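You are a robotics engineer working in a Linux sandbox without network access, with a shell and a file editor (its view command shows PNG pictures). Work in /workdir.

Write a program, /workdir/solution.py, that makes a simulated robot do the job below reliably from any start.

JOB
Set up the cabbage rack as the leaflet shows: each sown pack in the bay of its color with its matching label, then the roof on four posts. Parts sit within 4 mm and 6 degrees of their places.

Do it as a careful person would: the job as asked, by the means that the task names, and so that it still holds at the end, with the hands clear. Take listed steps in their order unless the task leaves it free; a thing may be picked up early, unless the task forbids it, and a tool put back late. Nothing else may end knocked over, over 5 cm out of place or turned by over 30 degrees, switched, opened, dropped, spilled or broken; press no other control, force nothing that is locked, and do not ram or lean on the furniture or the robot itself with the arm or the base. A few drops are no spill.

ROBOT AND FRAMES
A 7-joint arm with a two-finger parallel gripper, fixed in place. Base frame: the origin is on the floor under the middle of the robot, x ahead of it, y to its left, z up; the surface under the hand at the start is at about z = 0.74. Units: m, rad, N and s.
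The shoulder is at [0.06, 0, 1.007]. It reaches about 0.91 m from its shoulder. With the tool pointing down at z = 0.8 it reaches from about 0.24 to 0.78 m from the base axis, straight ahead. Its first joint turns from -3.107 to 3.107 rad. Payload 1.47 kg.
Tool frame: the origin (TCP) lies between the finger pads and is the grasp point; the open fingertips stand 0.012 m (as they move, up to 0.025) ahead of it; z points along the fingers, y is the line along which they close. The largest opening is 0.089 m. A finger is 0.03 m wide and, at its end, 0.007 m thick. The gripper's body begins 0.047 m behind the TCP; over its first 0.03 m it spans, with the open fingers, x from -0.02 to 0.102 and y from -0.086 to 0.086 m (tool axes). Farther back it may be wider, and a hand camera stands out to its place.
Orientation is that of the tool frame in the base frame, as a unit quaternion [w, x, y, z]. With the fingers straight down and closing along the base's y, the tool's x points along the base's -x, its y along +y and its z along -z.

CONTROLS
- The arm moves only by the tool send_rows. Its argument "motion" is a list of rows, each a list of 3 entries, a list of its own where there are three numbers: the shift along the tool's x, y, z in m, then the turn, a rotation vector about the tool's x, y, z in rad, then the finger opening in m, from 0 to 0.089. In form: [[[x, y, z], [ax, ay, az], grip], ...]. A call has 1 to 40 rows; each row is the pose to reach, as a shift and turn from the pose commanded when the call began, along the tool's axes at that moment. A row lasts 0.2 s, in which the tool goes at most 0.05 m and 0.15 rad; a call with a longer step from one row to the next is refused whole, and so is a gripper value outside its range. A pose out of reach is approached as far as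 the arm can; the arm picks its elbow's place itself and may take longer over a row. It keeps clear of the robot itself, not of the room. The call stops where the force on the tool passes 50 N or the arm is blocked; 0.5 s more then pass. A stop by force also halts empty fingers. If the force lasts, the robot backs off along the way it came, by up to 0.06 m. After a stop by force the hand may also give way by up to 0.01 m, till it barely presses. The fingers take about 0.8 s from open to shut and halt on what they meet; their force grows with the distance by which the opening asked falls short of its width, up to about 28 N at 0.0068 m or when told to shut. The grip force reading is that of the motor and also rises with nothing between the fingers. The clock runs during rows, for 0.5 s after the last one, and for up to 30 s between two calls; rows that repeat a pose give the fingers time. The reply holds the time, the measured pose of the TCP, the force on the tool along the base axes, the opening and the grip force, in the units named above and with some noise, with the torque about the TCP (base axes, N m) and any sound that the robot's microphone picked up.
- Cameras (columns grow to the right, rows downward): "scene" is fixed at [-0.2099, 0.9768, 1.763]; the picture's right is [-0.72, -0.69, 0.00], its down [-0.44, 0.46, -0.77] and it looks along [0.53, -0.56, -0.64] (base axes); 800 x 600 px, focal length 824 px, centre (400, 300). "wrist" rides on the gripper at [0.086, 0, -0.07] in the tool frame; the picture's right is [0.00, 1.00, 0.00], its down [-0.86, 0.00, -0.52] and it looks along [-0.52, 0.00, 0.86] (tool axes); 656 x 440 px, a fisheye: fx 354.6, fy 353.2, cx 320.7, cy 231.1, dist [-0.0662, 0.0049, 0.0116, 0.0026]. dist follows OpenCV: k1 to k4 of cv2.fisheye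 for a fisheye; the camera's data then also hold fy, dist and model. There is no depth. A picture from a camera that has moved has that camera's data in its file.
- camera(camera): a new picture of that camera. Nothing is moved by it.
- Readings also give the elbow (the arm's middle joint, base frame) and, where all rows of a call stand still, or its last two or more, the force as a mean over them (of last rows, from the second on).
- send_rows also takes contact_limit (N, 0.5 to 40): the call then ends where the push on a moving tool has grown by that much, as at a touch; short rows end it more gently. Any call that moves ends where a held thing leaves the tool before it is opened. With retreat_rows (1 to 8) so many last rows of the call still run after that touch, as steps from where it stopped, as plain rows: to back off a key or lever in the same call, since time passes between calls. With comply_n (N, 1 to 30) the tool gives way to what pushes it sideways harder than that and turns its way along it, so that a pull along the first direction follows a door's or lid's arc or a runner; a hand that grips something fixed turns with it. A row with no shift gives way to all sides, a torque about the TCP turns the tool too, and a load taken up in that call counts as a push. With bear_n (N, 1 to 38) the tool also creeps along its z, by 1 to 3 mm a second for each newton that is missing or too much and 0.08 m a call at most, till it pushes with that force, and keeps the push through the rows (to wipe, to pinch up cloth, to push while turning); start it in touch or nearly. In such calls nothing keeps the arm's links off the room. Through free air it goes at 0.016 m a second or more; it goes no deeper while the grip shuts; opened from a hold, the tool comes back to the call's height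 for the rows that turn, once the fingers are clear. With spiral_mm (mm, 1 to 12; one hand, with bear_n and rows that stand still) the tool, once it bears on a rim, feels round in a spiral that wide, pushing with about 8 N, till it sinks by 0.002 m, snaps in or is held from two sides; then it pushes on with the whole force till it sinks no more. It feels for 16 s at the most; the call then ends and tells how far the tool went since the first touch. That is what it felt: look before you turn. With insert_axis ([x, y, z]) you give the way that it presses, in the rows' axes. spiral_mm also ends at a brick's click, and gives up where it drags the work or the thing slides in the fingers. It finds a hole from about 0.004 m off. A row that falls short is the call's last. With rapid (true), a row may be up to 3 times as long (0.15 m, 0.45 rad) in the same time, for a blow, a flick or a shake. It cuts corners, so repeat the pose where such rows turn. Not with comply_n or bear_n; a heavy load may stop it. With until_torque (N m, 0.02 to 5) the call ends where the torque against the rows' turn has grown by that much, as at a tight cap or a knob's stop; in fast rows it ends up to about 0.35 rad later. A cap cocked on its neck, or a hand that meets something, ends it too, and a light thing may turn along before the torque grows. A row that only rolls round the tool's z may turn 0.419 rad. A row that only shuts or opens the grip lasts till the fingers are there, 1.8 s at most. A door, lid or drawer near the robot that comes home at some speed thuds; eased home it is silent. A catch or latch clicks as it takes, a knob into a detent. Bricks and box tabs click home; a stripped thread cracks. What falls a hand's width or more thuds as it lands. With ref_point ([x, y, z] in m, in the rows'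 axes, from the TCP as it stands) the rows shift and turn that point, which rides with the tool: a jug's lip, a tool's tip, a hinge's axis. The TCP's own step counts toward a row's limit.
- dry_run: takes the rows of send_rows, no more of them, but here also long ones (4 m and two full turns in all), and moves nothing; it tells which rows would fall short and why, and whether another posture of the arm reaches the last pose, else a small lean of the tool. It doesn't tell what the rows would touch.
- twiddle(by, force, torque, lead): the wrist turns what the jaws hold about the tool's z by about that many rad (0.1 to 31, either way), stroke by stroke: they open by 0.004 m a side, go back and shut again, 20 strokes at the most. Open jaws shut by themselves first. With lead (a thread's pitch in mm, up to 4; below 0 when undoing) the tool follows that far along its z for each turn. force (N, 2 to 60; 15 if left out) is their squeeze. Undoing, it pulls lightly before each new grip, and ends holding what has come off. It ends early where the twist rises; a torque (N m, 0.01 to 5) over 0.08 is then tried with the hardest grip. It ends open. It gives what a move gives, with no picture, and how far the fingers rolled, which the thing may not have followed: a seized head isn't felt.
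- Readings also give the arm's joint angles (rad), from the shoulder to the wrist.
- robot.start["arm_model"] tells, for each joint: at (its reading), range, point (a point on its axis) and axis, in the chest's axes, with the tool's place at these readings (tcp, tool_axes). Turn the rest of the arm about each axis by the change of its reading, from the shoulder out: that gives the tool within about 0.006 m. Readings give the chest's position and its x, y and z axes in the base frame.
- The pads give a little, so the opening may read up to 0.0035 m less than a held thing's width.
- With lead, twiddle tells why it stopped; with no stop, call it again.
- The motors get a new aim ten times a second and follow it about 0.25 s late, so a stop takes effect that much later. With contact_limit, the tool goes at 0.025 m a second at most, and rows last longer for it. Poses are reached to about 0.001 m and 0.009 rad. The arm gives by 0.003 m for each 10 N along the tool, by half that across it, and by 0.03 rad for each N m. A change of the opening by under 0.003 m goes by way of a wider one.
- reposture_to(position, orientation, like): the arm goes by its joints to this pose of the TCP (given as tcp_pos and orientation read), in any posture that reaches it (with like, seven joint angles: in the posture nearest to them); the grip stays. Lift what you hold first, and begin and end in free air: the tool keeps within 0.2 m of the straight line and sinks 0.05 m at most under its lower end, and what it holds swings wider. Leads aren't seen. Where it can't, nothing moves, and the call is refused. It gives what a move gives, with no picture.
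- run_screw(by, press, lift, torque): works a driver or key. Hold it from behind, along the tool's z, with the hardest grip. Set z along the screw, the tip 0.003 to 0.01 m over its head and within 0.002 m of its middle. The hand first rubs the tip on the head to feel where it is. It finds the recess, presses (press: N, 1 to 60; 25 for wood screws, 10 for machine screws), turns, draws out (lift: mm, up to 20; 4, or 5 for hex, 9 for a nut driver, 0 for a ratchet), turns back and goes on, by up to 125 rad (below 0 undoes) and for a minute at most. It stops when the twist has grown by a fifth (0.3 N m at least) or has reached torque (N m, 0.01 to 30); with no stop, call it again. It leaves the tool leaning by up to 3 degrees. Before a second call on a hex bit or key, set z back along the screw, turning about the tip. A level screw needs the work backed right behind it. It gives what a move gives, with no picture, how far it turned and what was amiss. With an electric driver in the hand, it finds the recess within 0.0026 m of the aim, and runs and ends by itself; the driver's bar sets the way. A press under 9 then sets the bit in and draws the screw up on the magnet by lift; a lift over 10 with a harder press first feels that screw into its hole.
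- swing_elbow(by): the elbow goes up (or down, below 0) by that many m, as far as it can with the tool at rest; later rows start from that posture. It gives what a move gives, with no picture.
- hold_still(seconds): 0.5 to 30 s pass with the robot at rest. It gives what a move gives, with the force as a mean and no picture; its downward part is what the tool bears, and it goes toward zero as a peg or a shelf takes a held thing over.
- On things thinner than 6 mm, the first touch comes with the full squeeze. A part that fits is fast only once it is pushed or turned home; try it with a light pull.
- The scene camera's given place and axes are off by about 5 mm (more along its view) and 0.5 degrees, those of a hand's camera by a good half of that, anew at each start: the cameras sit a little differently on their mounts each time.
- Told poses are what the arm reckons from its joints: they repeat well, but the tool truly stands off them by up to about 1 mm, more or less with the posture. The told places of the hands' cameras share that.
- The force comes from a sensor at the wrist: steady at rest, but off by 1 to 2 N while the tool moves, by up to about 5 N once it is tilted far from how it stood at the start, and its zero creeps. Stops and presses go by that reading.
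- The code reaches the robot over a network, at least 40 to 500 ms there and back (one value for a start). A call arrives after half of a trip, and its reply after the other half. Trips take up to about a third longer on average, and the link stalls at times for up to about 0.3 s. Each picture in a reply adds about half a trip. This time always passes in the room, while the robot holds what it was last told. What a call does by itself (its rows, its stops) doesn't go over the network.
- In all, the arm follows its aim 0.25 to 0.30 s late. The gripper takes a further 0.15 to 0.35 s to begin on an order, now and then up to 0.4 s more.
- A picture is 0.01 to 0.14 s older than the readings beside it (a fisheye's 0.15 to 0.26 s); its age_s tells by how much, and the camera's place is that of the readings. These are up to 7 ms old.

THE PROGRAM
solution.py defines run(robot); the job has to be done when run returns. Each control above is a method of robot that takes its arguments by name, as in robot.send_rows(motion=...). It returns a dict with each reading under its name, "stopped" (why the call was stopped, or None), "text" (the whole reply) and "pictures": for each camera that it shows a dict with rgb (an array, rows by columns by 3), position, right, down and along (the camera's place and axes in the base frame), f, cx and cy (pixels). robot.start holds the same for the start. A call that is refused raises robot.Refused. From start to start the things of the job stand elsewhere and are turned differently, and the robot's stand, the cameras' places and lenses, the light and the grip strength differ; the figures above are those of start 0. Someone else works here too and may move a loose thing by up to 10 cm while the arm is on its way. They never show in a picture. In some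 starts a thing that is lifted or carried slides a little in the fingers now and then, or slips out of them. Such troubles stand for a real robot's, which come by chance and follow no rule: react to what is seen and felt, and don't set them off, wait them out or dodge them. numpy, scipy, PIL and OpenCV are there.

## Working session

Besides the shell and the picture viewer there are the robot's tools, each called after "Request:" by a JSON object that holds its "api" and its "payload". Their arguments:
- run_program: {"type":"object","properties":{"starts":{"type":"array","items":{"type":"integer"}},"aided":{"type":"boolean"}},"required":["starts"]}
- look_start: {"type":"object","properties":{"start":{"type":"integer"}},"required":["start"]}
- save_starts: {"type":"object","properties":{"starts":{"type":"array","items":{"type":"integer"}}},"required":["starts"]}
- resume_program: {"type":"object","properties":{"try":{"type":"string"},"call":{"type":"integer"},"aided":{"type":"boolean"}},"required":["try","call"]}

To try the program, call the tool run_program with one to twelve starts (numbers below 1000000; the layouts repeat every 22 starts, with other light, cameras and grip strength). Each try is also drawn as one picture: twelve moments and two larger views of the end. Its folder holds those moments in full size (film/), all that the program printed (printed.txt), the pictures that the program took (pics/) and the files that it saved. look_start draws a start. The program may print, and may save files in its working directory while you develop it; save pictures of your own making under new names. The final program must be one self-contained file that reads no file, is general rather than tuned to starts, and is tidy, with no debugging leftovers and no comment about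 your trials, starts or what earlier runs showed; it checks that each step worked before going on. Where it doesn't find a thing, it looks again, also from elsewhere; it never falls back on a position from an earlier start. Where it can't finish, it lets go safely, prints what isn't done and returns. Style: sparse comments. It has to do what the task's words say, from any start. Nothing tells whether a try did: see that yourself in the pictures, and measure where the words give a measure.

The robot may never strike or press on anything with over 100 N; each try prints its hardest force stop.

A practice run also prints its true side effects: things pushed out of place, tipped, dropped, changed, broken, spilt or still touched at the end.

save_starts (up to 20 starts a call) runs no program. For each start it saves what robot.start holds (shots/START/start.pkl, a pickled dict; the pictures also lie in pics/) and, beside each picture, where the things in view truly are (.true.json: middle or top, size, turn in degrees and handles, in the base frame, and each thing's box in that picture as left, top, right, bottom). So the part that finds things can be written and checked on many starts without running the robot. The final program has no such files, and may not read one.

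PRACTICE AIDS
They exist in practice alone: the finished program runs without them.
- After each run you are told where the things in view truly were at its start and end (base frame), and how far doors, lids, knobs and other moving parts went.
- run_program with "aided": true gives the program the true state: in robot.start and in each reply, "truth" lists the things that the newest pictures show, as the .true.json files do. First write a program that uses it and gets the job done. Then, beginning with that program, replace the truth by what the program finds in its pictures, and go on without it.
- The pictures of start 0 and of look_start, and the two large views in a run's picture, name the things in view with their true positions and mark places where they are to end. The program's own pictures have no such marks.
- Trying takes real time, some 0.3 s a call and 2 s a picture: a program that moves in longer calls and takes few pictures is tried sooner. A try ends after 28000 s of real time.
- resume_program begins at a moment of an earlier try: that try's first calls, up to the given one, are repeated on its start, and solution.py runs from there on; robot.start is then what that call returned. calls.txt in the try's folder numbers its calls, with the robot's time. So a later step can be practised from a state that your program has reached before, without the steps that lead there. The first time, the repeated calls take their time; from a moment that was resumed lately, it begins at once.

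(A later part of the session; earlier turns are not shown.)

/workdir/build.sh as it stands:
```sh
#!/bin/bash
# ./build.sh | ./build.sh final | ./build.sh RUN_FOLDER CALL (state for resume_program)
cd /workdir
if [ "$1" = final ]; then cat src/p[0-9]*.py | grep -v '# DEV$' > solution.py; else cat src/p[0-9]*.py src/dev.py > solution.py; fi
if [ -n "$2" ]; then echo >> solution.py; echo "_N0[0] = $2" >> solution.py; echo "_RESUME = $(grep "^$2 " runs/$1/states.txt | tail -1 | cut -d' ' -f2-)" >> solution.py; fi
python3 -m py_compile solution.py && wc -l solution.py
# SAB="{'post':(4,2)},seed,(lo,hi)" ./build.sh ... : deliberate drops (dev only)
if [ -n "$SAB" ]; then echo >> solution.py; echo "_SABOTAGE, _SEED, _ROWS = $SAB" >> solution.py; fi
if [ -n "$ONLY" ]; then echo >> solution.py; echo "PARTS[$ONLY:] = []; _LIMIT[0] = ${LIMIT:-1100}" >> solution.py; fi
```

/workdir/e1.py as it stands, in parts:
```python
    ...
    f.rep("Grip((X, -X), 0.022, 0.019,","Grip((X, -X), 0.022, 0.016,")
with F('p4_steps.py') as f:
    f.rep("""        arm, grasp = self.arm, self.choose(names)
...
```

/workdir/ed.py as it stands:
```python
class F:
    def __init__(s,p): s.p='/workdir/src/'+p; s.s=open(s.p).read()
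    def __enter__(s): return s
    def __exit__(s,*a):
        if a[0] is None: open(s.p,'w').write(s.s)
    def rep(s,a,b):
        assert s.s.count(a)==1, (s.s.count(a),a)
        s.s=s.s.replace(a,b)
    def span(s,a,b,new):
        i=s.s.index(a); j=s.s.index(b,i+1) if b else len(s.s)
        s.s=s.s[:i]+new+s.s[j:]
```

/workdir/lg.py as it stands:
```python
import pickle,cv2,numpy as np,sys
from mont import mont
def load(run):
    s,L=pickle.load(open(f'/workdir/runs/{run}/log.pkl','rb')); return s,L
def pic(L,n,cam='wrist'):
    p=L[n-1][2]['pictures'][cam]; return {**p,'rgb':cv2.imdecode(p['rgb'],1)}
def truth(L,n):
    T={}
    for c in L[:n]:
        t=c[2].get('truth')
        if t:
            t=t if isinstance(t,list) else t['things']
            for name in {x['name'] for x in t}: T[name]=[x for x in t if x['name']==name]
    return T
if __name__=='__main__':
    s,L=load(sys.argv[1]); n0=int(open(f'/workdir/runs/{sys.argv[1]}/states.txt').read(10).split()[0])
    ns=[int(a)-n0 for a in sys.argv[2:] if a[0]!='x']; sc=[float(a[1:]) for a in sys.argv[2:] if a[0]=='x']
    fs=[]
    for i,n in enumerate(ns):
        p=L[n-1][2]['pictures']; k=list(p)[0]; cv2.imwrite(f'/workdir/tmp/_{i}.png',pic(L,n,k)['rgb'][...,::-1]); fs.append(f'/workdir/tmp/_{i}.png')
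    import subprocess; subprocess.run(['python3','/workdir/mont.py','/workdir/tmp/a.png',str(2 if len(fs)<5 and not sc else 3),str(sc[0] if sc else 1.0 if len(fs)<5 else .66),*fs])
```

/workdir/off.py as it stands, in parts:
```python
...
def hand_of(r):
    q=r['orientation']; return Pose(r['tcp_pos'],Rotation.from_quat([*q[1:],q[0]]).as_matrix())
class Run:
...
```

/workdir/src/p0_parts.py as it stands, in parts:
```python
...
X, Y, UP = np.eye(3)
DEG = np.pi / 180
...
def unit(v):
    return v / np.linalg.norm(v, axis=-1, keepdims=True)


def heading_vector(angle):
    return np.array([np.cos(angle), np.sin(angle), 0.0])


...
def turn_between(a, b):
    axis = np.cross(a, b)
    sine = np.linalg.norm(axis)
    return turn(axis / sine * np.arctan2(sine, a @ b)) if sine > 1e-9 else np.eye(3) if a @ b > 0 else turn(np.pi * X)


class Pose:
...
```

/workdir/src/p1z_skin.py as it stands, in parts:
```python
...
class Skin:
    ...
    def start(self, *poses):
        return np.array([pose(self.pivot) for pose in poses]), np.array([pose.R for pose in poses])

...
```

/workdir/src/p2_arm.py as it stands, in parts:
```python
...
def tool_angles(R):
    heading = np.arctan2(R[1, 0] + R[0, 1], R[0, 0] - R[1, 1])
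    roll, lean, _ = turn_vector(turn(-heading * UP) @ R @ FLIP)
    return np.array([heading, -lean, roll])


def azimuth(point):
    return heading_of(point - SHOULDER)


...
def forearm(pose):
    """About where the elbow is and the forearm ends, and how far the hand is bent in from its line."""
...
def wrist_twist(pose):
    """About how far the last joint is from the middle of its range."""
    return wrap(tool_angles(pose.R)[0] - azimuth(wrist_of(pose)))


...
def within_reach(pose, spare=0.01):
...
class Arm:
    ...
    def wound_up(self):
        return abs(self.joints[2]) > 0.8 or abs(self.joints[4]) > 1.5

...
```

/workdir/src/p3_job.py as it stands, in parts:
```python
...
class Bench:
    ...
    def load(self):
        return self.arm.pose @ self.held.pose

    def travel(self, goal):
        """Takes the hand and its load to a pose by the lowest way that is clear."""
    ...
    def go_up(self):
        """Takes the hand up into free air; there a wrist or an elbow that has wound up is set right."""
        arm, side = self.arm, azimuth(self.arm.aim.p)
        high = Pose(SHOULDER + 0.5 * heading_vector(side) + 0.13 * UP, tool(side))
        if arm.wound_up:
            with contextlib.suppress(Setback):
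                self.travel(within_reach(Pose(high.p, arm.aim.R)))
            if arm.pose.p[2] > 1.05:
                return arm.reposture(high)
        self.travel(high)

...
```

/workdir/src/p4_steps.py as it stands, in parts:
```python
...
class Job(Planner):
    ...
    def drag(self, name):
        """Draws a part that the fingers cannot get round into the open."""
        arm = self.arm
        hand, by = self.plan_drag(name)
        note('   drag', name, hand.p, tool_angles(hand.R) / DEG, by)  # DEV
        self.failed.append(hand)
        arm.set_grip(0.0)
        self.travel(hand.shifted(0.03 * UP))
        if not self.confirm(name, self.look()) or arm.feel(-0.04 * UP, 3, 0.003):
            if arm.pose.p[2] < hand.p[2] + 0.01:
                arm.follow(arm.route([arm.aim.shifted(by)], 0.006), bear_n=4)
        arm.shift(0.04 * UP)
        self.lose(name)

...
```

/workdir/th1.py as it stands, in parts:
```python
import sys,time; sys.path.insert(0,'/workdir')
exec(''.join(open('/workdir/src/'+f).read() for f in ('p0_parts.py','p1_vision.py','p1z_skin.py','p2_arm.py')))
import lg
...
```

Request:
{"api": "run_program", "payload": {"starts": [0,1,2,4,5,6,8,9,10,13], "aided": true}}

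```text
start 0: the program ran to its end; ended at 502 s after 249 calls; force stops 0; side effects: none; picture: runs/023_start0/film.png
truly, at the start (base frame, m): rack base middle [0.547, 0.089, 0.76], turned -95.0 degrees; green cell pack middle [0.6, 0.431, 0.769], turned 80.0 degrees; green stake label middle [0.403, -0.245, 0.796], turned -119.0 degrees; red cell pack middle [0.388, 0.521, 0.769], turned 84.0 degrees; red stake label middle [0.45, -0.161, 0.796], turned -119.0 degrees; yellow cell pack middle [0.659, 0.564, 0.769], turned 53.0 degrees; yellow stake label middle [0.387, -0.273, 0.796], turned -119.0 degrees; blue cell pack middle [0.582, 0.323, 0.769], turned -81.0 degrees; blue stake label middle [0.432, -0.187, 0.796], turned -119.0 degrees; purple cell pack middle [0.427, 0.364, 0.769], turned 177.0 degrees; purple stake label middle [0.416, -0.215, 0.796], turned -119.0 degrees; roof post middle [0.624, -0.166, 0.849], turned -68.0 degrees; roof post middle [0.642, -0.21, 0.849], turned -68.0 degrees; roof post middle [0.66, -0.255, 0.849], turned -68.0 degrees; roof post middle [0.678, -0.299, 0.849], turned -68.0 degrees; rack roof middle [0.347, 0.103, 0.757], turned -90.0 degrees
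truly, at the end (base frame, m): rack base middle [0.547, 0.089, 0.76], turned -95.0 degrees; green cell pack middle [0.559, 0.204, 0.779], turned -95.0 degrees; green stake label middle [0.403, -0.245, 0.796], turned -119.0 degrees; red cell pack middle [0.553, 0.146, 0.779], turned -95.0 degrees; red stake label middle [0.45, -0.161, 0.796], turned -119.0 degrees; yellow cell pack middle [0.665, 0.586, 0.757], turned 55.0 degrees; blue cell pack middle [0.542, 0.031, 0.779], turned -95.0 degrees; blue stake label middle [0.432, -0.187, 0.796], turned -119.0 degrees; purple cell pack middle [0.537, -0.027, 0.779], turned -96.0 degrees; purple stake label middle [0.416, -0.215, 0.796], turned -119.0 degrees; roof post middle [0.624, -0.166, 0.849], turned -68.0 degrees; roof post middle [0.642, -0.21, 0.849], turned -68.0 degrees; roof post middle [0.66, -0.255, 0.849], turned -68.0 degrees; roof post middle [0.678, -0.299, 0.849], turned -68.0 degrees; rack roof middle [0.347, 0.103, 0.757], turned -90.0 degrees
CRASH _Late('out of time')

start 1: the program ran to its end; ended at 337 s after 191 calls; force stops 0; side effects: none; picture: runs/023_start1/film.png
truly, at the start (base frame, m): rack base middle [0.615, 0.179, 0.76], turned -85.0 degrees; green cell pack middle [0.636, 0.527, 0.769], turned 107.0 degrees; green stake label middle [0.45, -0.135, 0.796], turned -57.0 degrees; red cell pack middle [0.493, 0.448, 0.769], turned -134.0 degrees; red stake label middle [0.397, -0.055, 0.796], turned -57.0 degrees; yellow cell pack middle [0.67, 0.635, 0.769], turned -91.0 degrees; yellow stake label middle [0.467, -0.162, 0.796], turned -57.0 degrees; blue cell pack middle [0.632, 0.442, 0.769], turned -89.0 degrees; blue stake label middle [0.412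, -0.083, 0.796], turned -57.0 degrees; purple cell pack middle [0.425, 0.623, 0.769], turned 22.0 degrees; purple stake label middle [0.43, -0.11, 0.796], turned -57.0 degrees; roof post middle [0.624, -0.078, 0.849], turned -73.0 degrees; roof post middle [0.638, -0.124, 0.849], turned -73.0 degrees; roof post middle [0.652, -0.17, 0.849], turned -73.0 degrees; roof post middle [0.666, -0.216, 0.849], turned -73.0 degrees; rack roof middle [0.407, 0.18, 0.757], turned -94.0 degrees
truly, at the end (base frame, m): rack base middle [0.615, 0.179, 0.76], turned -85.0 degrees; green cell pack middle [0.604, 0.294, 0.779], turned -85.0 degrees; green stake label middle [0.45, -0.135, 0.796], turned -57.0 degrees; red cell pack middle [0.61, 0.237, 0.779], turned -86.0 degrees; red stake label middle [0.397, -0.055, 0.796], turned -57.0 degrees; yellow cell pack middle [0.615, 0.179, 0.779], turned -85.0 degrees; yellow stake label middle [0.467, -0.162, 0.796], turned -57.0 degrees; blue cell pack middle [0.62, 0.121, 0.779], turned -84.0 degrees; blue stake label middle [0.412, -0.083, 0.796], turned -57.0 degrees; purple cell pack middle [0.626, 0.062, 0.779], turned -85.0 degrees; purple stake label middle [0.43, -0.11, 0.796], turned -57.0 degrees; roof post middle [0.624, -0.078, 0.849], turned -73.0 degrees; roof post middle [0.638, -0.124, 0.849], turned -73.0 degrees; roof post middle [0.652, -0.17, 0.849], turned -73.0 degrees; roof post middle [0.666, -0.216, 0.849], turned -73.0 degrees; rack roof middle [0.407, 0.18, 0.757], turned -94.0 degrees
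The cabbage rack is set up.

start 2: the program ran to its end; ended at 219 s after 127 calls; force stops 0; side effects: none; picture: runs/023_start2/film.png
truly, at the start (base frame, m): rack base middle [0.638, 0.131, 0.76], turned -94.0 degrees; green cell pack middle [0.805, 0.398, 0.769], turned 13.0 degrees; green stake label middle [0.422, -0.201, 0.796], turned -83.0 degrees; red cell pack middle [0.568, 0.493, 0.769], turned 18.0 degrees; red stake label middle [0.41, -0.105, 0.796], turned -83.0 degrees; yellow cell pack middle [0.702, 0.536, 0.769], turned -102.0 degrees; yellow stake label middle [0.426, -0.232, 0.796], turned -83.0 degrees; blue cell pack middle [0.629, 0.363, 0.769], turned -91.0 degrees; blue stake label middle [0.411, -0.138, 0.796], turned -83.0 degrees; purple cell pack middle [0.409, 0.531, 0.769], turned 21.0 degrees; purple stake label middle [0.416, -0.169, 0.796], turned -83.0 degrees; roof post middle [0.582, -0.141, 0.849], turned -59.0 degrees; roof post middle [0.607, -0.182, 0.849], turned -59.0 degrees; roof post middle [0.632, -0.223, 0.849], turned -59.0 degrees; roof post middle [0.656, -0.264, 0.849], turned -59.0 degrees; rack roof middle [0.403, 0.152, 0.757], turned -88.0 degrees
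truly, at the end (base frame, m): rack base middle [0.638, 0.131, 0.76], turned -94.0 degrees; green cell pack middle [0.805, 0.398, 0.769], turned 13.0 degrees; green stake label middle [0.422, -0.201, 0.796], turned -83.0 degrees; red cell pack middle [0.568, 0.493, 0.769], turned 18.0 degrees; red stake label middle [0.41, -0.105, 0.796], turned -83.0 degrees; yellow cell pack middle [0.702, 0.536, 0.769], turned -102.0 degrees; yellow stake label middle [0.426, -0.232, 0.796], turned -83.0 degrees; blue cell pack middle [0.629, 0.363, 0.769], turned -91.0 degrees; blue stake label middle [0.411, -0.138, 0.796], turned -83.0 degrees; purple cell pack middle [0.518, 0.071, 0.792], turned -90.0 degrees; purple stake label middle [0.416, -0.169, 0.796], turned -83.0 degrees; roof post middle [0.582, -0.141, 0.849], turned -59.0 degrees; roof post middle [0.607, -0.182, 0.849], turned -59.0 degrees; roof post middle [0.632, -0.223, 0.849], turned -59.0 degrees; roof post middle [0.656, -0.264, 0.849], turned -59.0 degrees; rack roof middle [0.403, 0.152, 0.757], turned -88.0 degrees
Not done: green pack, red pack, yellow pack, blue pack, purple pack (it found no way there; nothing moved).

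start 4: the program ran to its end; ended at 312 s after 151 calls; force stops 0; side effects: none; picture: runs/023_start4/film.png
truly, at the start (base frame, m): rack base middle [0.598, 0.079, 0.76], turned -98.0 degrees; green cell pack middle [0.624, 0.445, 0.769], turned -84.0 degrees; green stake label middle [0.388, -0.211, 0.796], turned -87.0 degrees; red cell pack middle [0.38, 0.362, 0.769], turned -117.0 degrees; red stake label middle [0.383, -0.115, 0.796], turned -87.0 degrees; yellow cell pack middle [0.677, 0.532, 0.769], turned -95.0 degrees; yellow stake label middle [0.389, -0.243, 0.796], turned -87.0 degrees; blue cell pack middle [0.667, 0.338, 0.769], turned -54.0 degrees; blue stake label middle [0.382, -0.148, 0.796], turned -87.0 degrees; purple cell pack middle [0.439, 0.567, 0.769], turned 100.0 degrees; purple stake label middle [0.383, -0.179, 0.796], turned -87.0 degrees; roof post middle [0.597, -0.199, 0.849], turned -82.0 degrees; roof post middle [0.603, -0.247, 0.849], turned -82.0 degrees; roof post middle [0.609, -0.294, 0.849], turned -82.0 degrees; roof post middle [0.615, -0.342, 0.849], turned -82.0 degrees; rack roof middle [0.406, 0.11, 0.757], turned -90.0 degrees
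truly, at the end (base frame, m): rack base middle [0.598, 0.079, 0.76], turned -98.0 degrees; green cell pack middle [0.616, 0.193, 0.779], turned -98.0 degrees; green stake label middle [0.388, -0.211, 0.796], turned -87.0 degrees; red cell pack middle [0.608, 0.136, 0.779], turned -98.0 degrees; red stake label middle [0.383, -0.115, 0.796], turned -87.0 degrees; yellow cell pack middle [0.6, 0.078, 0.779], turned -98.0 degrees; yellow stake label middle [0.389, -0.243, 0.796], turned -87.0 degrees; blue cell pack middle [0.591, 0.02, 0.779], turned -99.0 degrees; blue stake label middle [0.382, -0.148, 0.796], turned -87.0 degrees; purple cell pack middle [0.581, -0.037, 0.779], turned -98.0 degrees; purple stake label middle [0.383, -0.179, 0.796], turned -87.0 degrees; roof post middle [0.597, -0.199, 0.849], turned -82.0 degrees; roof post middle [0.603, -0.247, 0.849], turned -82.0 degrees; roof post middle [0.609, -0.294, 0.849], turned -82.0 degrees; roof post middle [0.615, -0.342, 0.849], turned -82.0 degrees; rack roof middle [0.406, 0.11, 0.757], turned -90.0 degrees
The cabbage rack is set up.

start 5: the program ran to its end; ended at 532 s after 188 calls; force stops 0; side effects: none; picture: runs/023_start5/film.png
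truly, at the start (base frame, m): rack base middle [0.559, 0.045, 0.76], turned -94.0 degrees; green cell pack middle [0.66, 0.446, 0.769], turned 123.0 degrees; green stake label middle [0.468, -0.314, 0.796], turned -98.0 degrees; red cell pack middle [0.409, 0.274, 0.769], turned -87.0 degrees; red stake label middle [0.482, -0.219, 0.796], turned -98.0 degrees; yellow cell pack middle [0.46, 0.549, 0.769], turned -103.0 degrees; yellow stake label middle [0.463, -0.346, 0.796], turned -98.0 degrees; blue cell pack middle [0.581, 0.312, 0.769], turned -78.0 degrees; blue stake label middle [0.474, -0.251, 0.796], turned -98.0 degrees; purple cell pack middle [0.42, 0.422, 0.769], turned -126.0 degrees; purple stake label middle [0.47, -0.282, 0.796], turned -98.0 degrees; roof post middle [0.665, -0.214, 0.849], turned -95.0 degrees; roof post middle [0.66, -0.262, 0.849], turned -95.0 degrees; roof post middle [0.656, -0.309, 0.849], turned -95.0 degrees; roof post middle [0.652, -0.357, 0.849], turned -95.0 degrees; rack roof middle [0.337, 0.013, 0.757], turned -95.0 degrees
truly, at the end (base frame, m): rack base middle [0.559, 0.045, 0.76], turned -94.0 degrees; green cell pack middle [0.66, 0.446, 0.769], turned 123.0 degrees; green stake label middle [0.468, -0.314, 0.796], turned -98.0 degrees; red cell pack middle [0.562, 0.103, 0.779], turned -95.0 degrees; red stake label middle [0.482, -0.219, 0.796], turned -98.0 degrees; yellow cell pack middle [0.46, 0.549, 0.769], turned -103.0 degrees; yellow stake label middle [0.463, -0.346, 0.796], turned -98.0 degrees; blue cell pack middle [0.535, 0.331, 0.769], turned -55.0 degrees; blue stake label middle [0.474, -0.251, 0.796], turned -98.0 degrees; purple cell pack middle [0.556, 0.038, 0.793], turned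 -94.0 degrees; purple stake label middle [0.47, -0.282, 0.796], turned -98.0 degrees; roof post middle [0.665, -0.214, 0.849], turned -95.0 degrees; roof post middle [0.66, -0.262, 0.849], turned -95.0 degrees; roof post middle [0.656, -0.309, 0.849], turned -95.0 degrees; roof post middle [0.652, -0.357, 0.849], turned -95.0 degrees; rack roof middle [0.337, 0.013, 0.757], turned -95.0 degrees
CRASH _Late('out of time')

start 6: the program ran to its end; ended at 364 s after 207 calls; force stops 0; side effects: none; picture: runs/023_start6/film.png
truly, at the start (base frame, m): rack base middle [0.605, 0.059, 0.76], turned -93.0 degrees; green cell pack middle [0.711, 0.494, 0.769], turned 74.0 degrees; green stake label middle [0.463, -0.278, 0.796], turned -100.0 degrees; red cell pack middle [0.42, 0.333, 0.769], turned -103.0 degrees; red stake label middle [0.479, -0.184, 0.796], turned -100.0 degrees; yellow cell pack middle [0.546, 0.44, 0.769], turned 7.0 degrees; yellow stake label middle [0.457, -0.31, 0.796], turned -100.0 degrees; blue cell pack middle [0.679, 0.36, 0.769], turned 0.0 degrees; blue stake label middle [0.471, -0.215, 0.796], turned -100.0 degrees; purple cell pack middle [0.438, 0.475, 0.769], turned -164.0 degrees; purple stake label middle [0.466, -0.246, 0.796], turned -100.0 degrees; roof post middle [0.594, -0.197, 0.849], turned -99.0 degrees; roof post middle [0.587, -0.244, 0.849], turned -99.0 degrees; roof post middle [0.58, -0.292, 0.849], turned -99.0 degrees; roof post middle [0.573, -0.339, 0.849], turned -99.0 degrees; rack roof middle [0.413, 0.098, 0.757], turned -90.0 degrees
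truly, at the end (base frame, m): rack base middle [0.605, 0.059, 0.76], turned -93.0 degrees; green cell pack middle [0.612, 0.175, 0.779], turned -94.0 degrees; green stake label middle [0.463, -0.278, 0.796], turned -100.0 degrees; red cell pack middle [0.608, 0.115, 0.779], turned -93.0 degrees; red stake label middle [0.479, -0.184, 0.796], turned -100.0 degrees; yellow cell pack middle [0.605, 0.059, 0.779], turned -94.0 degrees; yellow stake label middle [0.457, -0.31, 0.796], turned -100.0 degrees; blue cell pack middle [0.601, -0.001, 0.779], turned -93.0 degrees; blue stake label middle [0.471, -0.215, 0.796], turned -100.0 degrees; purple cell pack middle [0.6, -0.058, 0.779], turned -93.0 degrees; purple stake label middle [0.466, -0.246, 0.796], turned -100.0 degrees; roof post middle [0.594, -0.197, 0.849], turned -99.0 degrees; roof post middle [0.587, -0.244, 0.849], turned -99.0 degrees; roof post middle [0.58, -0.292, 0.849], turned -99.0 degrees; roof post middle [0.573, -0.339, 0.849], turned -99.0 degrees; rack roof middle [0.413, 0.098, 0.757], turned -90.0 degrees
The cabbage rack is set up.

start 8: the program ran to its end; ended at 292 s after 126 calls; force stops 0; side effects: none; picture: runs/023_start8/film.png
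truly, at the start (base frame, m): rack base middle [0.566, 0.021, 0.76], turned -92.0 degrees; green cell pack middle [0.654, 0.354, 0.769], turned 95.0 degrees; green stake label middle [0.362, -0.271, 0.796], turned -117.0 degrees; red cell pack middle [0.364, 0.305, 0.769], turned -86.0 degrees; red stake label middle [0.405, -0.185, 0.796], turned -117.0 degrees; yellow cell pack middle [0.51, 0.552, 0.769], turned 109.0 degrees; yellow stake label middle [0.348, -0.3, 0.796], turned -117.0 degrees; blue cell pack middle [0.511, 0.287, 0.769], turned -97.0 degrees; blue stake label middle [0.388, -0.213, 0.796], turned -117.0 degrees; purple cell pack middle [0.385, 0.429, 0.769], turned 102.0 degrees; purple stake label middle [0.374, -0.241, 0.796], turned -117.0 degrees; roof post middle [0.647, -0.232, 0.849], turned -111.0 degrees; roof post middle [0.63, -0.277, 0.849], turned -111.0 degrees; roof post middle [0.613, -0.322, 0.849], turned -111.0 degrees; roof post middle [0.595, -0.367, 0.849], turned -111.0 degrees; rack roof middle [0.39, 0.052, 0.757], turned -93.0 degrees
truly, at the end (base frame, m): rack base middle [0.566, 0.021, 0.76], turned -92.0 degrees; green cell pack middle [0.571, 0.137, 0.779], turned -92.0 degrees; green stake label middle [0.362, -0.271, 0.796], turned -117.0 degrees; red cell pack middle [0.569, 0.081, 0.779], turned -92.0 degrees; red stake label middle [0.405, -0.185, 0.796], turned -117.0 degrees; yellow cell pack middle [0.566, 0.02, 0.779], turned -92.0 degrees; yellow stake label middle [0.348, -0.3, 0.796], turned -117.0 degrees; blue cell pack middle [0.565, -0.038, 0.779], turned -92.0 degrees; blue stake label middle [0.388, -0.213, 0.796], turned -117.0 degrees; purple cell pack middle [0.562, -0.095, 0.779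], turned -92.0 degrees; purple stake label middle [0.374, -0.241, 0.796], turned -117.0 degrees; roof post middle [0.647, -0.232, 0.849], turned -111.0 degrees; roof post middle [0.63, -0.277, 0.849], turned -111.0 degrees; roof post middle [0.613, -0.322, 0.849], turned -111.0 degrees; roof post middle [0.595, -0.367, 0.849], turned -111.0 degrees; rack roof middle [0.39, 0.052, 0.757], turned -93.0 degrees
The cabbage rack is set up.

start 9: the program ran to its end; ended at 395 s after 202 calls; force stops 0; side effects: none; picture: runs/023_start9/film.png
truly, at the start (base frame, m): rack base middle [0.545, 0.163, 0.76], turned -93.0 degrees; green cell pack middle [0.476, 0.465, 0.769], turned -87.0 degrees; green stake label middle [0.324, -0.164, 0.796], turned -87.0 degrees; red cell pack middle [0.396, 0.398, 0.769], turned -87.0 degrees; red stake label middle [0.319, -0.068, 0.796], turned -87.0 degrees; yellow cell pack middle [0.57, 0.582, 0.769], turned 110.0 degrees; yellow stake label middle [0.325, -0.196, 0.796], turned -87.0 degrees; blue cell pack middle [0.603, 0.401, 0.769], turned -88.0 degrees; blue stake label middle [0.318, -0.1, 0.796], turned -87.0 degrees; purple cell pack middle [0.383, 0.61, 0.769], turned -13.0 degrees; purple stake label middle [0.319, -0.132, 0.796], turned -87.0 degrees; roof post middle [0.649, -0.116, 0.849], turned -118.0 degrees; roof post middle [0.627, -0.159, 0.849], turned -118.0 degrees; roof post middle [0.604, -0.201, 0.849], turned -118.0 degrees; roof post middle [0.582, -0.244, 0.849], turned -118.0 degrees; rack roof middle [0.362, 0.168, 0.757], turned -86.0 degrees
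truly, at the end (base frame, m): rack base middle [0.545, 0.163, 0.76], turned -93.0 degrees; green cell pack middle [0.553, 0.279, 0.779], turned -93.0 degrees; green stake label middle [0.324, -0.164, 0.796], turned -87.0 degrees; red cell pack middle [0.549, 0.222, 0.779], turned -93.0 degrees; red stake label middle [0.319, -0.068, 0.796], turned -87.0 degrees; yellow cell pack middle [0.546, 0.163, 0.779], turned -93.0 degrees; yellow stake label middle [0.325, -0.196, 0.796], turned -87.0 degrees; blue cell pack middle [0.541, 0.103, 0.779], turned -94.0 degrees; blue stake label middle [0.318, -0.1, 0.796], turned -87.0 degrees; purple cell pack middle [0.538, 0.046, 0.779], turned -94.0 degrees; purple stake label middle [0.319, -0.132, 0.796], turned -87.0 degrees; roof post middle [0.649, -0.116, 0.849], turned -118.0 degrees; roof post middle [0.627, -0.159, 0.849], turned -118.0 degrees; roof post middle [0.604, -0.201, 0.849], turned -118.0 degrees; roof post middle [0.582, -0.244, 0.849], turned -118.0 degrees; rack roof middle [0.362, 0.168, 0.757], turned -86.0 degrees
The cabbage rack is set up.

start 10: the program ran to its end; ended at 287 s after 170 calls; force stops 0; side effects: none; picture: runs/023_start10/film.png
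truly, at the start (base frame, m): rack base middle [0.398, 0.467, 0.76], turned -59.0 degrees; green cell pack middle [0.217, 0.773, 0.769], turned 77.0 degrees; green stake label middle [0.52, 0.121, 0.796], turned -12.0 degrees; red cell pack middle [0.069, 0.52, 0.769], turned -42.0 degrees; red stake label middle [0.426, 0.141, 0.796], turned -12.0 degrees; yellow cell pack middle [-0.049, 0.753, 0.769], turned 96.0 degrees; yellow stake label middle [0.552, 0.114, 0.796], turned -12.0 degrees; blue cell pack middle [0.187, 0.61, 0.769], turned -47.0 degrees; blue stake label middle [0.457, 0.132, 0.796], turned -12.0 degrees; purple cell pack middle [0.013, 0.59, 0.769], turned -68.0 degrees; purple stake label middle [0.488, 0.125, 0.796], turned -12.0 degrees; roof post middle [0.602, 0.298, 0.849], turned -44.0 degrees; roof post middle [0.636, 0.264, 0.849], turned -44.0 degrees; roof post middle [0.671, 0.23, 0.849], turned -44.0 degrees; roof post middle [0.705, 0.197, 0.849], turned -44.0 degrees; rack roof middle [0.257, 0.303, 0.757], turned -47.0 degrees
truly, at the end (base frame, m): rack base middle [0.398, 0.467, 0.76], turned -59.0 degrees; green cell pack middle [0.338, 0.567, 0.779], turned -59.0 degrees; green stake label middle [0.52, 0.121, 0.796], turned -12.0 degrees; red cell pack middle [0.368, 0.517, 0.779], turned -59.0 degrees; red stake label middle [0.426, 0.141, 0.796], turned -12.0 degrees; yellow cell pack middle [0.397, 0.467, 0.779], turned -59.0 degrees; yellow stake label middle [0.552, 0.114, 0.796], turned -12.0 degrees; blue cell pack middle [0.428, 0.417, 0.779], turned -58.0 degrees; blue stake label middle [0.457, 0.132, 0.796], turned -12.0 degrees; purple cell pack middle [0.458, 0.368, 0.779], turned -59.0 degrees;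 purple stake label middle [0.488, 0.125, 0.796], turned -12.0 degrees; roof post middle [0.602, 0.298, 0.849], turned -44.0 degrees; roof post middle [0.636, 0.264, 0.849], turned -44.0 degrees; roof post middle [0.671, 0.23, 0.849], turned -44.0 degrees; roof post middle [0.705, 0.197, 0.849], turned -44.0 degrees; rack roof middle [0.256, 0.302, 0.757], turned -46.0 degrees
The cabbage rack is set up.

start 13: the program ran to its end; ended at 264 s after 146 calls; force stops 0; side effects: none; picture: runs/023_start13/film.png
truly, at the start (base frame, m): rack base middle [0.546, 0.042, 0.76], turned -96.0 degrees; green cell pack middle [0.505, 0.369, 0.769], turned -92.0 degrees; green stake label middle [0.355, -0.303, 0.796], turned -91.0 degrees; red cell pack middle [0.348, 0.276, 0.769], turned -74.0 degrees; red stake label middle [0.357, -0.207, 0.796], turned -91.0 degrees; yellow cell pack middle [0.641, 0.481, 0.769], turned -95.0 degrees; yellow stake label middle [0.355, -0.335, 0.796], turned -91.0 degrees; blue cell pack middle [0.545, 0.287, 0.769], turned 102.0 degrees; blue stake label middle [0.354, -0.239, 0.796], turned -91.0 degrees; purple cell pack middle [0.35, 0.433, 0.769], turned 76.0 degrees; purple stake label middle [0.353, -0.271, 0.796], turned -91.0 degrees; roof post middle [0.594, -0.24, 0.849], turned -118.0 degrees; roof post middle [0.571, -0.282, 0.849], turned -118.0 degrees; roof post middle [0.548, -0.325, 0.849], turned -118.0 degrees; roof post middle [0.525, -0.367, 0.849], turned -118.0 degrees; rack roof middle [0.343, 0.038, 0.757], turned -89.0 degrees
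truly, at the end (base frame, m): rack base middle [0.546, 0.042, 0.76], turned -96.0 degrees; green cell pack middle [0.558, 0.156, 0.779], turned -96.0 degrees; green stake label middle [0.355, -0.303, 0.796], turned -91.0 degrees; red cell pack middle [0.552, 0.1, 0.779], turned -96.0 degrees; red stake label middle [0.357, -0.207, 0.796], turned -91.0 degrees; yellow cell pack middle [0.546, 0.041, 0.779], turned -96.0 degrees; yellow stake label middle [0.355, -0.335, 0.796], turned -91.0 degrees; blue cell pack middle [0.54, -0.017, 0.779], turned -96.0 degrees; blue stake label middle [0.354, -0.239, 0.796], turned -91.0 degrees; purple cell pack middle [0.536, -0.074, 0.779], turned -96.0 degrees; purple stake label middle [0.353, -0.271, 0.796], turned -91.0 degrees; roof post middle [0.594, -0.24, 0.849], turned -118.0 degrees; roof post middle [0.571, -0.282, 0.849], turned -118.0 degrees; roof post middle [0.548, -0.325, 0.849], turned -118.0 degrees; roof post middle [0.525, -0.367, 0.849], turned -118.0 degrees; rack roof middle [0.343, 0.038, 0.757], turned -89.0 degrees
The cabbage rack is set up.
```

```bash
cd /workdir; for s in 0 2 5; do echo == $s; sed -n '/SABOTAGE/,$p' runs/023_start$s/notes.txt | grep -E "plan|gripped|SETBACK|LOST|hunted|drag|CRASH|free|tight|cpu|reposture|lowered" | cut -c1-135 | awk '{k=$3" "$4" "$5" "$6} k!=p{print} {p=k}' | tail -22; done
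```

```text
== 0
132 276s    free place 1 0.03 True -30 [0.47 0.41 0.74]
137 287s    lowered [0.0171 0.357 -0.311] [-2 -2.2 -1.8] 0.0418
142 298s    reposture [0.902 0.115 -0.012 1.41 -0.002 1.62 0]
142 298s    plan red pack 0 0.004 [0 -0 56.8] [15.2 0 -0] 0.042 False
149 310s    gripped red pack 0.041 [-0.6 -0.3 -0.4] [-0.0105 0.401 0.1]
157 326s    lowered [0.47 0.21 0.429] [-0.4 0 -0.2] 0.041
160 330s    plan yellow pack 1 0.004 [-3.8 3.84 55.5] [-32.6 20.6 23] 0.0509 False
167 344s    gripped yellow pack 0.0479 [-0.6 -1.6 1.2] [0.354 0.111 0.952]
169 349s SETBACK the arm was stopped on its way
170 350s LOST yellow pack [0.67 0.581 0.773]
181 368s    hunted yellow pack 0.908 [0.679 0.588 0.757] [0.993 -0 0.12] T[-0.6 1.4 0.4 y-0.5 t83]
181 368s    drag yellow pack [0.675 0.585 0.804] [43.5 40 -0] [-0.039 -0.0225 0]
196 397s    hunted yellow pack 0.909 [0.675 0.588 0.757] [0.993 0 0.12] T[0.2 1.4 0.4 y-0.3 t83]
196 397s    drag yellow pack [0.688 0.574 0.804] [42.4 40 -0] [-0.039 -0.0225 0]
211 426s    hunted yellow pack 0.908 [0.674 0.589 0.757] [0.993 -0 0.12] T[-1.1 1.2 0.4 y-0.2 t83]
211 426s    drag yellow pack [0.654 0.597 0.804] [45.1 40 0] [-0.039 -0.0225 0]
226 455s    hunted yellow pack 0.912 [0.672 0.589 0.757] [0.993 -0 0.12] T[-0.6 1.8 0.4 y-0.7 t83]
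226 455s    drag yellow pack [0.701 0.562 0.804] [41.3 40 0] [-0.039 -0.0225 0]
241 484s    hunted yellow pack 0.91 [0.671 0.589 0.757] [0.993 0 0.12] T[-0.0 1.2 0.4 y0.1 t83]
241 484s    drag yellow pack [0.663 0.586 0.803] [74 40 -15] [-0.039 -0.0225 0]
247 501s CRASH _Late('out of time') [('find_again', 1900), ('hunt', 1264), ('set_grip', 996), ('follow', 956), ('call', 2058), ('_late'
249 501s cpu 38.4
== 2
31 80s SETBACK the arm was stopped on its way
32 82s LOST purple pack [0.499 0.296 0.806]
43 97s    hunted purple pack 0.916 [0.509 0.365 0.757] [-0.993 0 0.12] T[1.2 -0.4 0.4 y0.2 t83]
43 97s    plan purple pack 2 0.002 [-13.6 24.3 30.2] [94.5 -23.8 -1.44] 0.0614 False
50 115s    gripped purple pack 0.0604 [-0.2 0.1 -0.2] [-0.272 0.374 0.368]
52 117s    free place 2 0.03 True -15 [0.458 0.436 0.795]
57 130s    lowered [0.42 0.836 -0.165] [-0.3 0.1 0.3] 0.0604
60 134s    plan purple pack 1 0.004 [0 8.07 53.6] [113 40 -0] 0.042 False
66 149s    gripped purple pack 0.0411 [0 -0.1 0.2] [0.447 -0.317 -0.235]
70 160s SETBACK the arm was stopped on its way
91 178s SETBACK it found no way there; nothing moved
106 188s    free place 1 0.03 True 90 [0.47 0.41 0.74]
126 219s cpu 21.7
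== 5
108 243s    free place 1 0.012 False -30 [0.535 0.333 0.74]
113 278s    lowered [0.655 -0.171 1.23] [0.7 0.2 0.7] 0.0415
118 289s    reposture [0.712 0.113 0.007 1.42 -0.003 1.61 0]
118 289s    plan blue pack 1 0.004 [0 0 56.8] [4.78 0 -0] 0.042 False
125 311s    gripped blue pack 0.0413 [0.3 0 0.6] [0.223 -0.253 0.4]
127 313s    free place 1 0.012 False 0 [0.535 0.333 0.74]
132 347s    lowered [0.975 0.63 -0.207] [0.3 0.1 0.6] 0.0413
135 351s    plan blue pack 1 0.004 [0 -0 56.8] [34.8 -0 0] 0.042 False
142 370s    gripped blue pack 0.0413 [0.2 -0.1 0.4] [0.189 -0.213 -0.2]
144 372s    free place 1 0.012 False 0 [0.535 0.333 0.74]
149 404s    lowered [0.729 0.572 1.19] [-0.3 0.2 0.5] 0.0413
152 409s    plan blue pack 1 0.004 [-0 -0 56.8] [34.9 0 0] 0.042 False
159 428s    gripped blue pack 0.0413 [-0.1 0 0.1] [-0.128 0.0756 0.4]
161 430s    free place 1 0.012 False 0 [0.535 0.333 0.74]
166 462s    lowered [0.414 0.514 0.111] [0.1 -0.3 0.4] 0.0413
169 467s    plan blue pack 1 0.004 [-0 0 56.8] [34.7 -0 0] 0.042 False
176 486s    gripped blue pack 0.0413 [-0.1 -0.6 0.1] [0.11 -0.532 -0.3]
178 488s    free place 1 0.012 False 0 [0.535 0.333 0.74]
183 520s    lowered [1.11 0.564 0.995] [0 -0.2 0.2] 0.0413
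186 524s    plan blue pack 1 0.004 [-0 -0 56.8] [34.9 -0 -0] 0.042 False
186 524s CRASH _Late('out of time') [('pick', 1592), ('set_grip', 996), ('follow', 956), ('call', 2058), ('_late', 2076)]
188 524s cpu 220
```

```bash
cd /workdir && echo == 2; awk '$1>=66' runs/023_start2/notes.txt | grep -v STEP | cut -c1-250 | head -14; echo == 5;  awk '$1>=40 && $1<=113' runs/023_start5/notes.txt | grep -E "plan|gripped|SETBACK|LOST|hunted|drag|CRASH|free|tight|cpu|reposture|lowered|seated|SAB" | cut -c1-170; echo == 0;  awk '$1>=160 && $1<=196' runs/023_start0/notes.txt | grep -vE "measure" | cut -c1-190
```

```text
== 2
66 149s    gripped purple pack 0.0411 [0 -0.1 0.2] [0.447 -0.317 -0.235]
68 152s    held purple pack 0.25 0.375 [-0.377 -8 7.28] [-9.59 0.448 0.0015] T[2.9 -5.9 -1.9 y-0.4 t83]!tilt73
68 152s    held purple pack 0.357 0.375 [-2.75 -7.96 7.81] [-9.66 2.99 -0.218] T[2.0 -6.7 -1.7 y2.0 t83]!tilt73
70 160s    STOP None [0.526 0.0217 0.963] [0.491 -0.0736 0.964] [-0.1 -0.2 -1.2] 0.0417 [0.71 1.03 -1.5 1.38 -2.12 -1.65 3.06]
70 160s SETBACK the arm was stopped on its way
72 162s    STOP None [0.524 0.0205 0.973] [0.526 0.0216 1] [-0.3 0.1 -1] 0.0417 [0.717 1.01 -1.51 1.38 -2.13 -1.66 3.06]
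73 163s    STOP None [0.523 0.0197 0.975] [0.526 0.0216 1] [-0.3 -0.1 -0.9] 0.0417 [0.717 1.01 -1.51 1.39 -2.13 -1.66 3.05]
74 163s    measure label block 1 0.775 0.8 [-0.219 -4.74 -0] -0.262 
75 164s    STOP None [0.523 0.0194 0.979] [0.559 0.0213 1.14] [-0.2 -0.3 -1] 0.0417 [0.714 1 -1.51 1.38 -2.13 -1.67 3.05]
76 166s    STOP None [0.532 0.02 1.02] [0.559 0.0213 1.14] [-0.3 -0.7 -1.2] 0.0417 [0.599 0.845 -1.28 1.16 -2.33 -1.66 3.06]
76 166s SETBACK the arm was stopped on its way
78 168s    STOP None [0.531 0.019 1.02] [0.531 0.02 1.06] [-0.1 0 -1.1] 0.0417 [0.597 0.841 -1.28 1.16 -2.33 -1.67 3.06]
79 169s    STOP None [0.53 0.0192 1.03] [0.531 0.02 1.06] [-0.1 -0.1 -1.2] 0.0417 [0.609 0.827 -1.29 1.17 -2.34 -1.66 3.05]
81 170s    STOP None [0.53 0.0192 1.03] [0.56 0.0204 1.14] [-0.2 -0.2 -1.1] 0.0417 [0.604 0.827 -1.29 1.16 -2.34 -1.67 3.05]
== 5
43 88s    gripped purple pack 0.0415 [0 -0.1 0.2] [-0.23 0.245 -0.2]
44 90s SABOTAGE row 14 of 22
46 97s SETBACK the arm was stopped on its way
47 98s LOST purple pack [0.561 -0.012 0.836]
58 114s    hunted purple pack 0.783 [0.556 0.039 0.793] [-0.812 -0.0139 0.583] T[-0.1 1.0 0.1 y-1.5 t52]!tilt54
58 114s    plan blue pack 1 0.004 [-0 0 56.8] [11.5 0 0] 0.042 False
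65 137s    gripped blue pack 0.0415 [0.2 -0.3 -0.1] [-0.425 -0.25 -0.0002]
67 139s    free place 1 0.012 False 0 [0.562 0.29 0.74]
67 139s SABOTAGE row 0 of 5
69 168s SETBACK the arm was stopped on its way
70 169s LOST blue pack [0.562 0.29 0.766]
81 184s    hunted blue pack 0.884 [0.576 0.3 0.757] [-0.993 -0 0.12] T[-0.5 1.3 0.4 y0.6 t83]
81 184s    plan blue pack 2 0.004 [-14.3 -26.6 30] [22.3 39.7 -2.47] 0.0624 False
88 201s    gripped blue pack 0.0607 [0.2 -0.4 0.2] [0.46 0.435 0.335]
90 204s    free place 2 0.03 True 60 [0.507 0.329 0.795]
95 216s    lowered [0.101 0.324 2.1] [0.5 -0.5 0.4] 0.0604
98 221s    plan blue pack 1 0.004 [0 -30.5 50.3] [8.44 -20 -0] 0.042 False
101 230s    plan blue pack 1 0.004 [0 -30.9 49.6] [11.5 -16 0] 0.042 False
106 241s    gripped blue pack 0.0415 [0.5 0 0.5] [-0.0356 -0.141 0.0055]
108 243s    free place 1 0.012 False -30 [0.535 0.333 0.74]
113 278s    lowered [0.655 -0.171 1.23] [0.7 0.2 0.7] 0.0415
== 0
160 330s    seated red pack 0.954 [-0.0508 0.441 0.493] 0.0921 True T[-0.2 1.3 0.5 y-0.2 t0]
160 330s STEP pick ['yellow pack']
160 330s    plan yellow pack 1 0.004 [-3.8 3.84 55.5] [-32.6 20.6 23] 0.0509 False
167 344s    gripped yellow pack 0.0479 [-0.6 -1.6 1.2] [0.354 0.111 0.952]
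167 344s SABOTAGE row 5 of 6
169 349s    STOP sabotage [0.654 0.564 0.826] [0.654 0.565 0.826] [-1.2 -1.1 -1.1] 0 [0.963 1.26 -0.405 0.695 0.098 0.763 1.44]
169 349s SETBACK the arm was stopped on its way
170 350s LOST yellow pack [0.67 0.581 0.773]
172 352s STEP find_again yellow pack
175 360s    hunt yellow pack 0.951 [0.678 0.588 0.757] [0.993 -0 0.12] T[-1.8 1.1 0.4 y0.2 t83]
181 368s    hunted yellow pack 0.908 [0.679 0.588 0.757] [0.993 -0 0.12] T[-0.6 1.4 0.4 y-0.5 t83]
181 368s STEP pick ['yellow pack']
181 368s    drag yellow pack [0.675 0.585 0.804] [43.5 40 -0] [-0.039 -0.0225 0]
184 376s    confirm yellow pack 0.855 [0.13 1.79 0] T[-0.1 2.9 0.4 y-1.5 t83]
186 382s    STOP None [0.644 0.57 0.796] [0.636 0.562 0.803] [-0.7 -0.4 3.6] 0 [0.785 1.1 -0.017 1.17 -0.007 0.173 0.028]
187 384s STEP find_again yellow pack
190 389s    hunt yellow pack 0.954 [0.675 0.588 0.757] [0.993 0 0.12] T[0.0 1.1 0.4 y-0.4 t83]
196 397s    hunted yellow pack 0.909 [0.675 0.588 0.757] [0.993 0 0.12] T[0.2 1.4 0.4 y-0.3 t83]
196 397s STEP pick ['yellow pack']
196 397s    drag yellow pack [0.688 0.574 0.804] [42.4 40 -0] [-0.039 -0.0225 0]
```

```bash
cd /workdir && cat > tj.py <<'E'
import sys,lg,numpy as np
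from off import *
R=Run(sys.argv[1]); a,b=map(int,sys.argv[2:4])
for n in range(a,b+1):
    name,kw,r=R.L[n-1-R.n0]
    if 'tcp_pos' in r:
        h=hand_of(r); print(n,name[:6],len(kw.get('motion',[])),np.round(h.p,3),np.round(tool_angles(h.R)/DEG),np.round(r['joint angles'],2),'pred j6 %.2f tw %.2f'%(forearm(h)[2],wrist_twist(h)),str(r['stopped'])[:30])
E
python3 tj.py 023_start2 57 76; awk '$1>=82 && $1<=110' runs/023_start2/notes.txt | grep -vE "STEP|measure" | cut -c1-200 | tail -12; python3 -c "
import pickle;s=pickle.load(open('/workdir/shots/0/start.pkl','rb'))
for j in s['arm_model']['joints'] if 'joints' in s['arm_model'] else [s['arm_model']]: print(j)" | cut -c1-400
```

```text
57 send_r 26 [0.457 0.408 0.822] [30. 66. -9.] [ 1.7   0.88 -0.65  2.37  0.63 -0.82  0.29] pred j6 -0.95 tw -0.52 stopped in row 9: the force on
58 send_r 3 [0.456 0.406 0.823] [30. 66. -9.] [ 1.71  0.88 -0.65  2.37  0.63 -0.82  0.29] pred j6 -0.96 tw -0.52 None
59 send_r 8 [0.405 0.386 0.846] [30. 66. -9.] [ 1.86  0.75 -0.65  2.53  0.75 -0.85  0.22] pred j6 -0.95 tw -0.62 None
61 send_r 3 [0.405 0.386 0.846] [30. 66. -9.] [ 1.86  0.75 -0.65  2.53  0.75 -0.85  0.22] pred j6 -0.95 tw -0.62 None
62 send_r 22 [0.499 0.341 0.871] [112.  40.  -0.] [ 0.68  1.03 -0.67  1.18 -1.88 -1.47  1.  ] pred j6 0.78 tw 1.59 None
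64 send_r 3 [0.492 0.347 0.861] [109.  40.  -0.] [ 0.72  0.99 -0.67  1.3  -1.86 -1.4   0.98] pred j6 0.67 tw 1.52 None
65 send_r 14 [0.479 0.389 0.809] [109.  40.  -0.] [ 0.76  1.08 -0.61  1.28 -1.8  -1.3   0.97] pred j6 0.48 tw 1.44 None
66 send_r 3 [0.479 0.388 0.809] [109.  40.  -0.] [ 0.76  1.08 -0.61  1.28 -1.8  -1.3   0.97] pred j6 0.48 tw 1.44 None
67 send_r 8 [0.478 0.388 0.855] [109.  40.  -0.] [ 0.77  1.   -0.64  1.26 -1.84 -1.35  1.05] pred j6 0.59 tw 1.44 None
70 send_r 40 [0.526 0.022 0.963] [-33.  -3.   0.] [ 0.71  1.03 -1.5   1.38 -2.12 -1.65  3.06] pred j6 1.14 tw -0.61 None
71 hold_s 0 [0.526 0.022 0.964] [-33.  -3.   0.] [ 0.71  1.03 -1.5   1.38 -2.12 -1.65  3.06] pred j6 1.14 tw -0.62 None
72 send_r 4 [0.524 0.02  0.972] [-33.  -2.   0.] [ 0.72  1.01 -1.51  1.38 -2.13 -1.66  3.06] pred j6 1.16 tw -0.61 None
73 send_r 3 [0.523 0.02  0.975] [-33.  -2.   1.] [ 0.72  1.01 -1.51  1.39 -2.13 -1.66  3.05] pred j6 1.16 tw -0.60 None
75 send_r 7 [0.523 0.019 0.979] [-33.  -2.   1.] [ 0.71  1.   -1.52  1.38 -2.13 -1.67  3.05] pred j6 1.17 tw -0.60 None
76 send_r 8 [0.532 0.02  1.021] [-23.  -1.   1.] [ 0.6   0.84 -1.28  1.16 -2.34 -1.66  3.06] pred j6 1.28 tw -0.43 None
96 182s    STOP None [0.53 0.0163 1.05] [0.534 0.0448 0.964] [-0.2 -0.1 -0.9] 0.0417 [0.552 0.747 -1.16 1.1 -2.44 -1.65 3.07]
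99 183s    held purple pack 0 0.212 [0 0 0] [0 0 0] T[4.9 -2.1 0.4 y0.5 t38]!tilt44
99 183s    held purple pack 0.667 0.375 [1.92 -6.56 -2.13] [-5.13 -1.24 1.12] T[3.3 -2.8 -4.0 y0.6 t38]
101 185s    STOP None [0.527 0.011 1.05] [0.439 -0.148 0.964] [-0.4 -0.4 -0.7] 0.0417 [0.585 0.763 -1.24 1.16 -2.4 -1.65 3.06]
103 187s    STOP None [0.526 0.0108 1.05] [0.527 0.011 1.09] [-0.1 -0.3 -1] 0.0417 [0.586 0.759 -1.24 1.15 -2.4 -1.65 3.06]
104 188s    STOP None [0.525 0.0107 1.05] [0.527 0.011 1.09] [-0.2 -0.4 -0.9] 0.0417 [0.581 0.761 -1.24 1.14 -2.4 -1.66 3.06]
106 188s    held purple pack 0 0.168 [0 0 0] [0 0 0] T[4.6 -2.1 1.2 y0.1 t37]!tilt44
106 188s    held purple pack 0.491 0.375 [2.12 -12.3 -1.8] [2.04 -8.02 -180] T[-1.1 -1.1 -7.0 y-0.6 t37]!tilt39
106 188s    free place 1 0.03 True 90 [0.47 0.41 0.74]
107 191s    STOP None [0.537 0.0734 1.01] [0.465 0.416 0.82] [-0.3 -0.4 -1.2] 0.0417 [0.291 0.768 -0.387 0.866 -2.86 -1.65 3.06]
109 193s    STOP None [0.535 0.0733 1.02] [0.537 0.0734 1.05] [-0.5 -0.1 -1.2] 0.0417 [0.293 0.764 -0.391 0.866 -2.86 -1.66 3.06]
110 194s    STOP None [0.535 0.0722 1.02] [0.537 0.0734 1.05] [-0.3 -0.5 -0.6] 0.0417 [0.291 0.764 -0.393 0.859 -2.86 -1.67 3.06]
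{'at': [-0.7189, -0.23405, 0.13875, 2.05617, 0.03403, 1.31772, 2.54888], 'range': [[-3.05433, 3.05433], [-2.02458, 2.05949], [-3.05433, 3.05433], [-0.05236, 3.15905], [-3.05433, 3.05433], [-1.65806, 3.10669], [-3.05433, 3.05433]], 'point': [[0.06, 0.0, 0.0], [0.06, 0.0, 0.0], [0.0089, 0.0447, 0.285], [0.0517, 0.0169, 0.2971], [0.3444, -0.1769, 0.2862], [0.3444, -0.1769, 0.2862], [0.4075, -0.2192, 
```

```bash
cd /workdir && cat > tj2.py <<'E'
import sys,lg,glob,os,numpy as np
from off import *
for d in sorted(glob.glob('runs/02[23]_*')+glob.glob('runs/019_*')):
    try: s,L=lg.load(os.path.basename(d))
    except Exception as e: continue
    prev=None
    for n,(name,kw,r) in enumerate(L,1):
        if 'tcp_pos' not in r: continue
        j=np.array(r['joint angles']); h=hand_of(r)
        if prev is not None and (prev[0][5]<-0.05 and forearm(h)[2]>0.3 and forearm(prev[1])[2]<0.3 or name=='reposture_to' and 0):
            f=lambda j,h:'%s hl %s az %d'%(np.round(j[[2,4,5]],1),np.round(tool_angles(h.R)[:2]/DEG).astype(int),azimuth(h.p)/DEG)
            print(d[5:],n,name[:4],f(*prev),'->',f(j,h),'FLIP' if j[5]<0 else '')
        prev=j,h
E
python3 tj2.py; grep -c "reposture" runs/02[23]_*/notes.txt | cut -d: -f2 | tr '\n' ' '; grep -l "found no way" runs/*/notes.txt
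```

```text
019_start15 109 send [-0.5 -0.7 -0.5] hl [80 44] az 79 -> [ 0.8 -0.6  1.2] hl [81  0] az 79 
019_start2 96 send [-1.4 -0.5 -0.7] hl [-4 53] az 15 -> [-2.7 -0.3  0.4] hl [-4 53] az 16 
022_start14 319 send [ 2.   0.2 -0.3] hl [-12  54] az 15 -> [0.9 0.2 0.4] hl [-12  54] az 15 
022_start7 113 repo [-0.7  2.  -0.8] hl [34 56] az 52 -> [ 0.1 -0.   1.6] hl [52  0] az 52 
023_start2 62 send [-0.7  0.8 -0.8] hl [30 66] az 48 -> [-0.7 -1.9 -1.5] hl [112  40] az 37 FLIP
023_start4 132 repo [-2.1 -1.6 -1.3] hl [40 52] az 39 -> [-0.1  0.   1.6] hl [39  0] az 39 
023_start5 91 send [-1.1 -1.1 -0.5] hl [23 40] az 30 -> [ 0.3 -0.9  1.8] hl [ 95 -49] az 36 
023_start9 129 repo [ 0.3 -2.2 -0.1] hl [40 68] az 41 -> [ 0.1 -0.   1.6] hl [41  0] az 41 
1 0 0 2 3 2 1 2 4 1 1 3 1 0 1 2 2 2 0 2 runs/016_start17/notes.txt
runs/023_start2/notes.txt
```

```bash
cd /workdir && python3 - <<'E'
from ed import F
with F('p2_arm.py') as f:
    f.rep("return abs(self.joints[2]) > 0.8 or abs(self.joints[4]) > 1.5","return abs(self.joints[2]) > 0.8 or abs(self.joints[4]) > 1.5 or self.joints[5] < -0.2")
with F('p3_job.py') as f:
    f.rep("""        if arm.wound_up:
            with contextlib.suppress(Setback):
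                self.travel(within_reach(Pose(high.p, arm.aim.R)))
""","""        if arm.wound_up:
            # A wrist that is bent over backward can be turned round only while it is about straight.
            fingers = arm.aim.R[:, 2] if arm.joints[5] > -0.9 else unit(heading_vector(side) - 0.6 * UP)
            with contextlib.suppress(Setback):
                self.travel(within_reach(Pose(high.p, turn_between(arm.aim.R[:, 2], fingers) @ arm.aim.R)))
""")
with F('p4_steps.py') as f:
    f.rep("bear_n=4)","bear_n=14)")
E
grep -n "^7[0-9] \|^18[0-9] " runs/023_start2/states.txt runs/023_start0/states.txt | cut -c1-40; ONLY=5 LIMIT=260 ./build.sh 023_start0 181
```

```text
runs/023_start2/states.txt:9:74 list([{'
runs/023_start0/states.txt:9:76 list([{'
runs/023_start0/states.txt:21:181 list([
runs/023_start0/states.txt:22:187 list([
2098 solution.py
```

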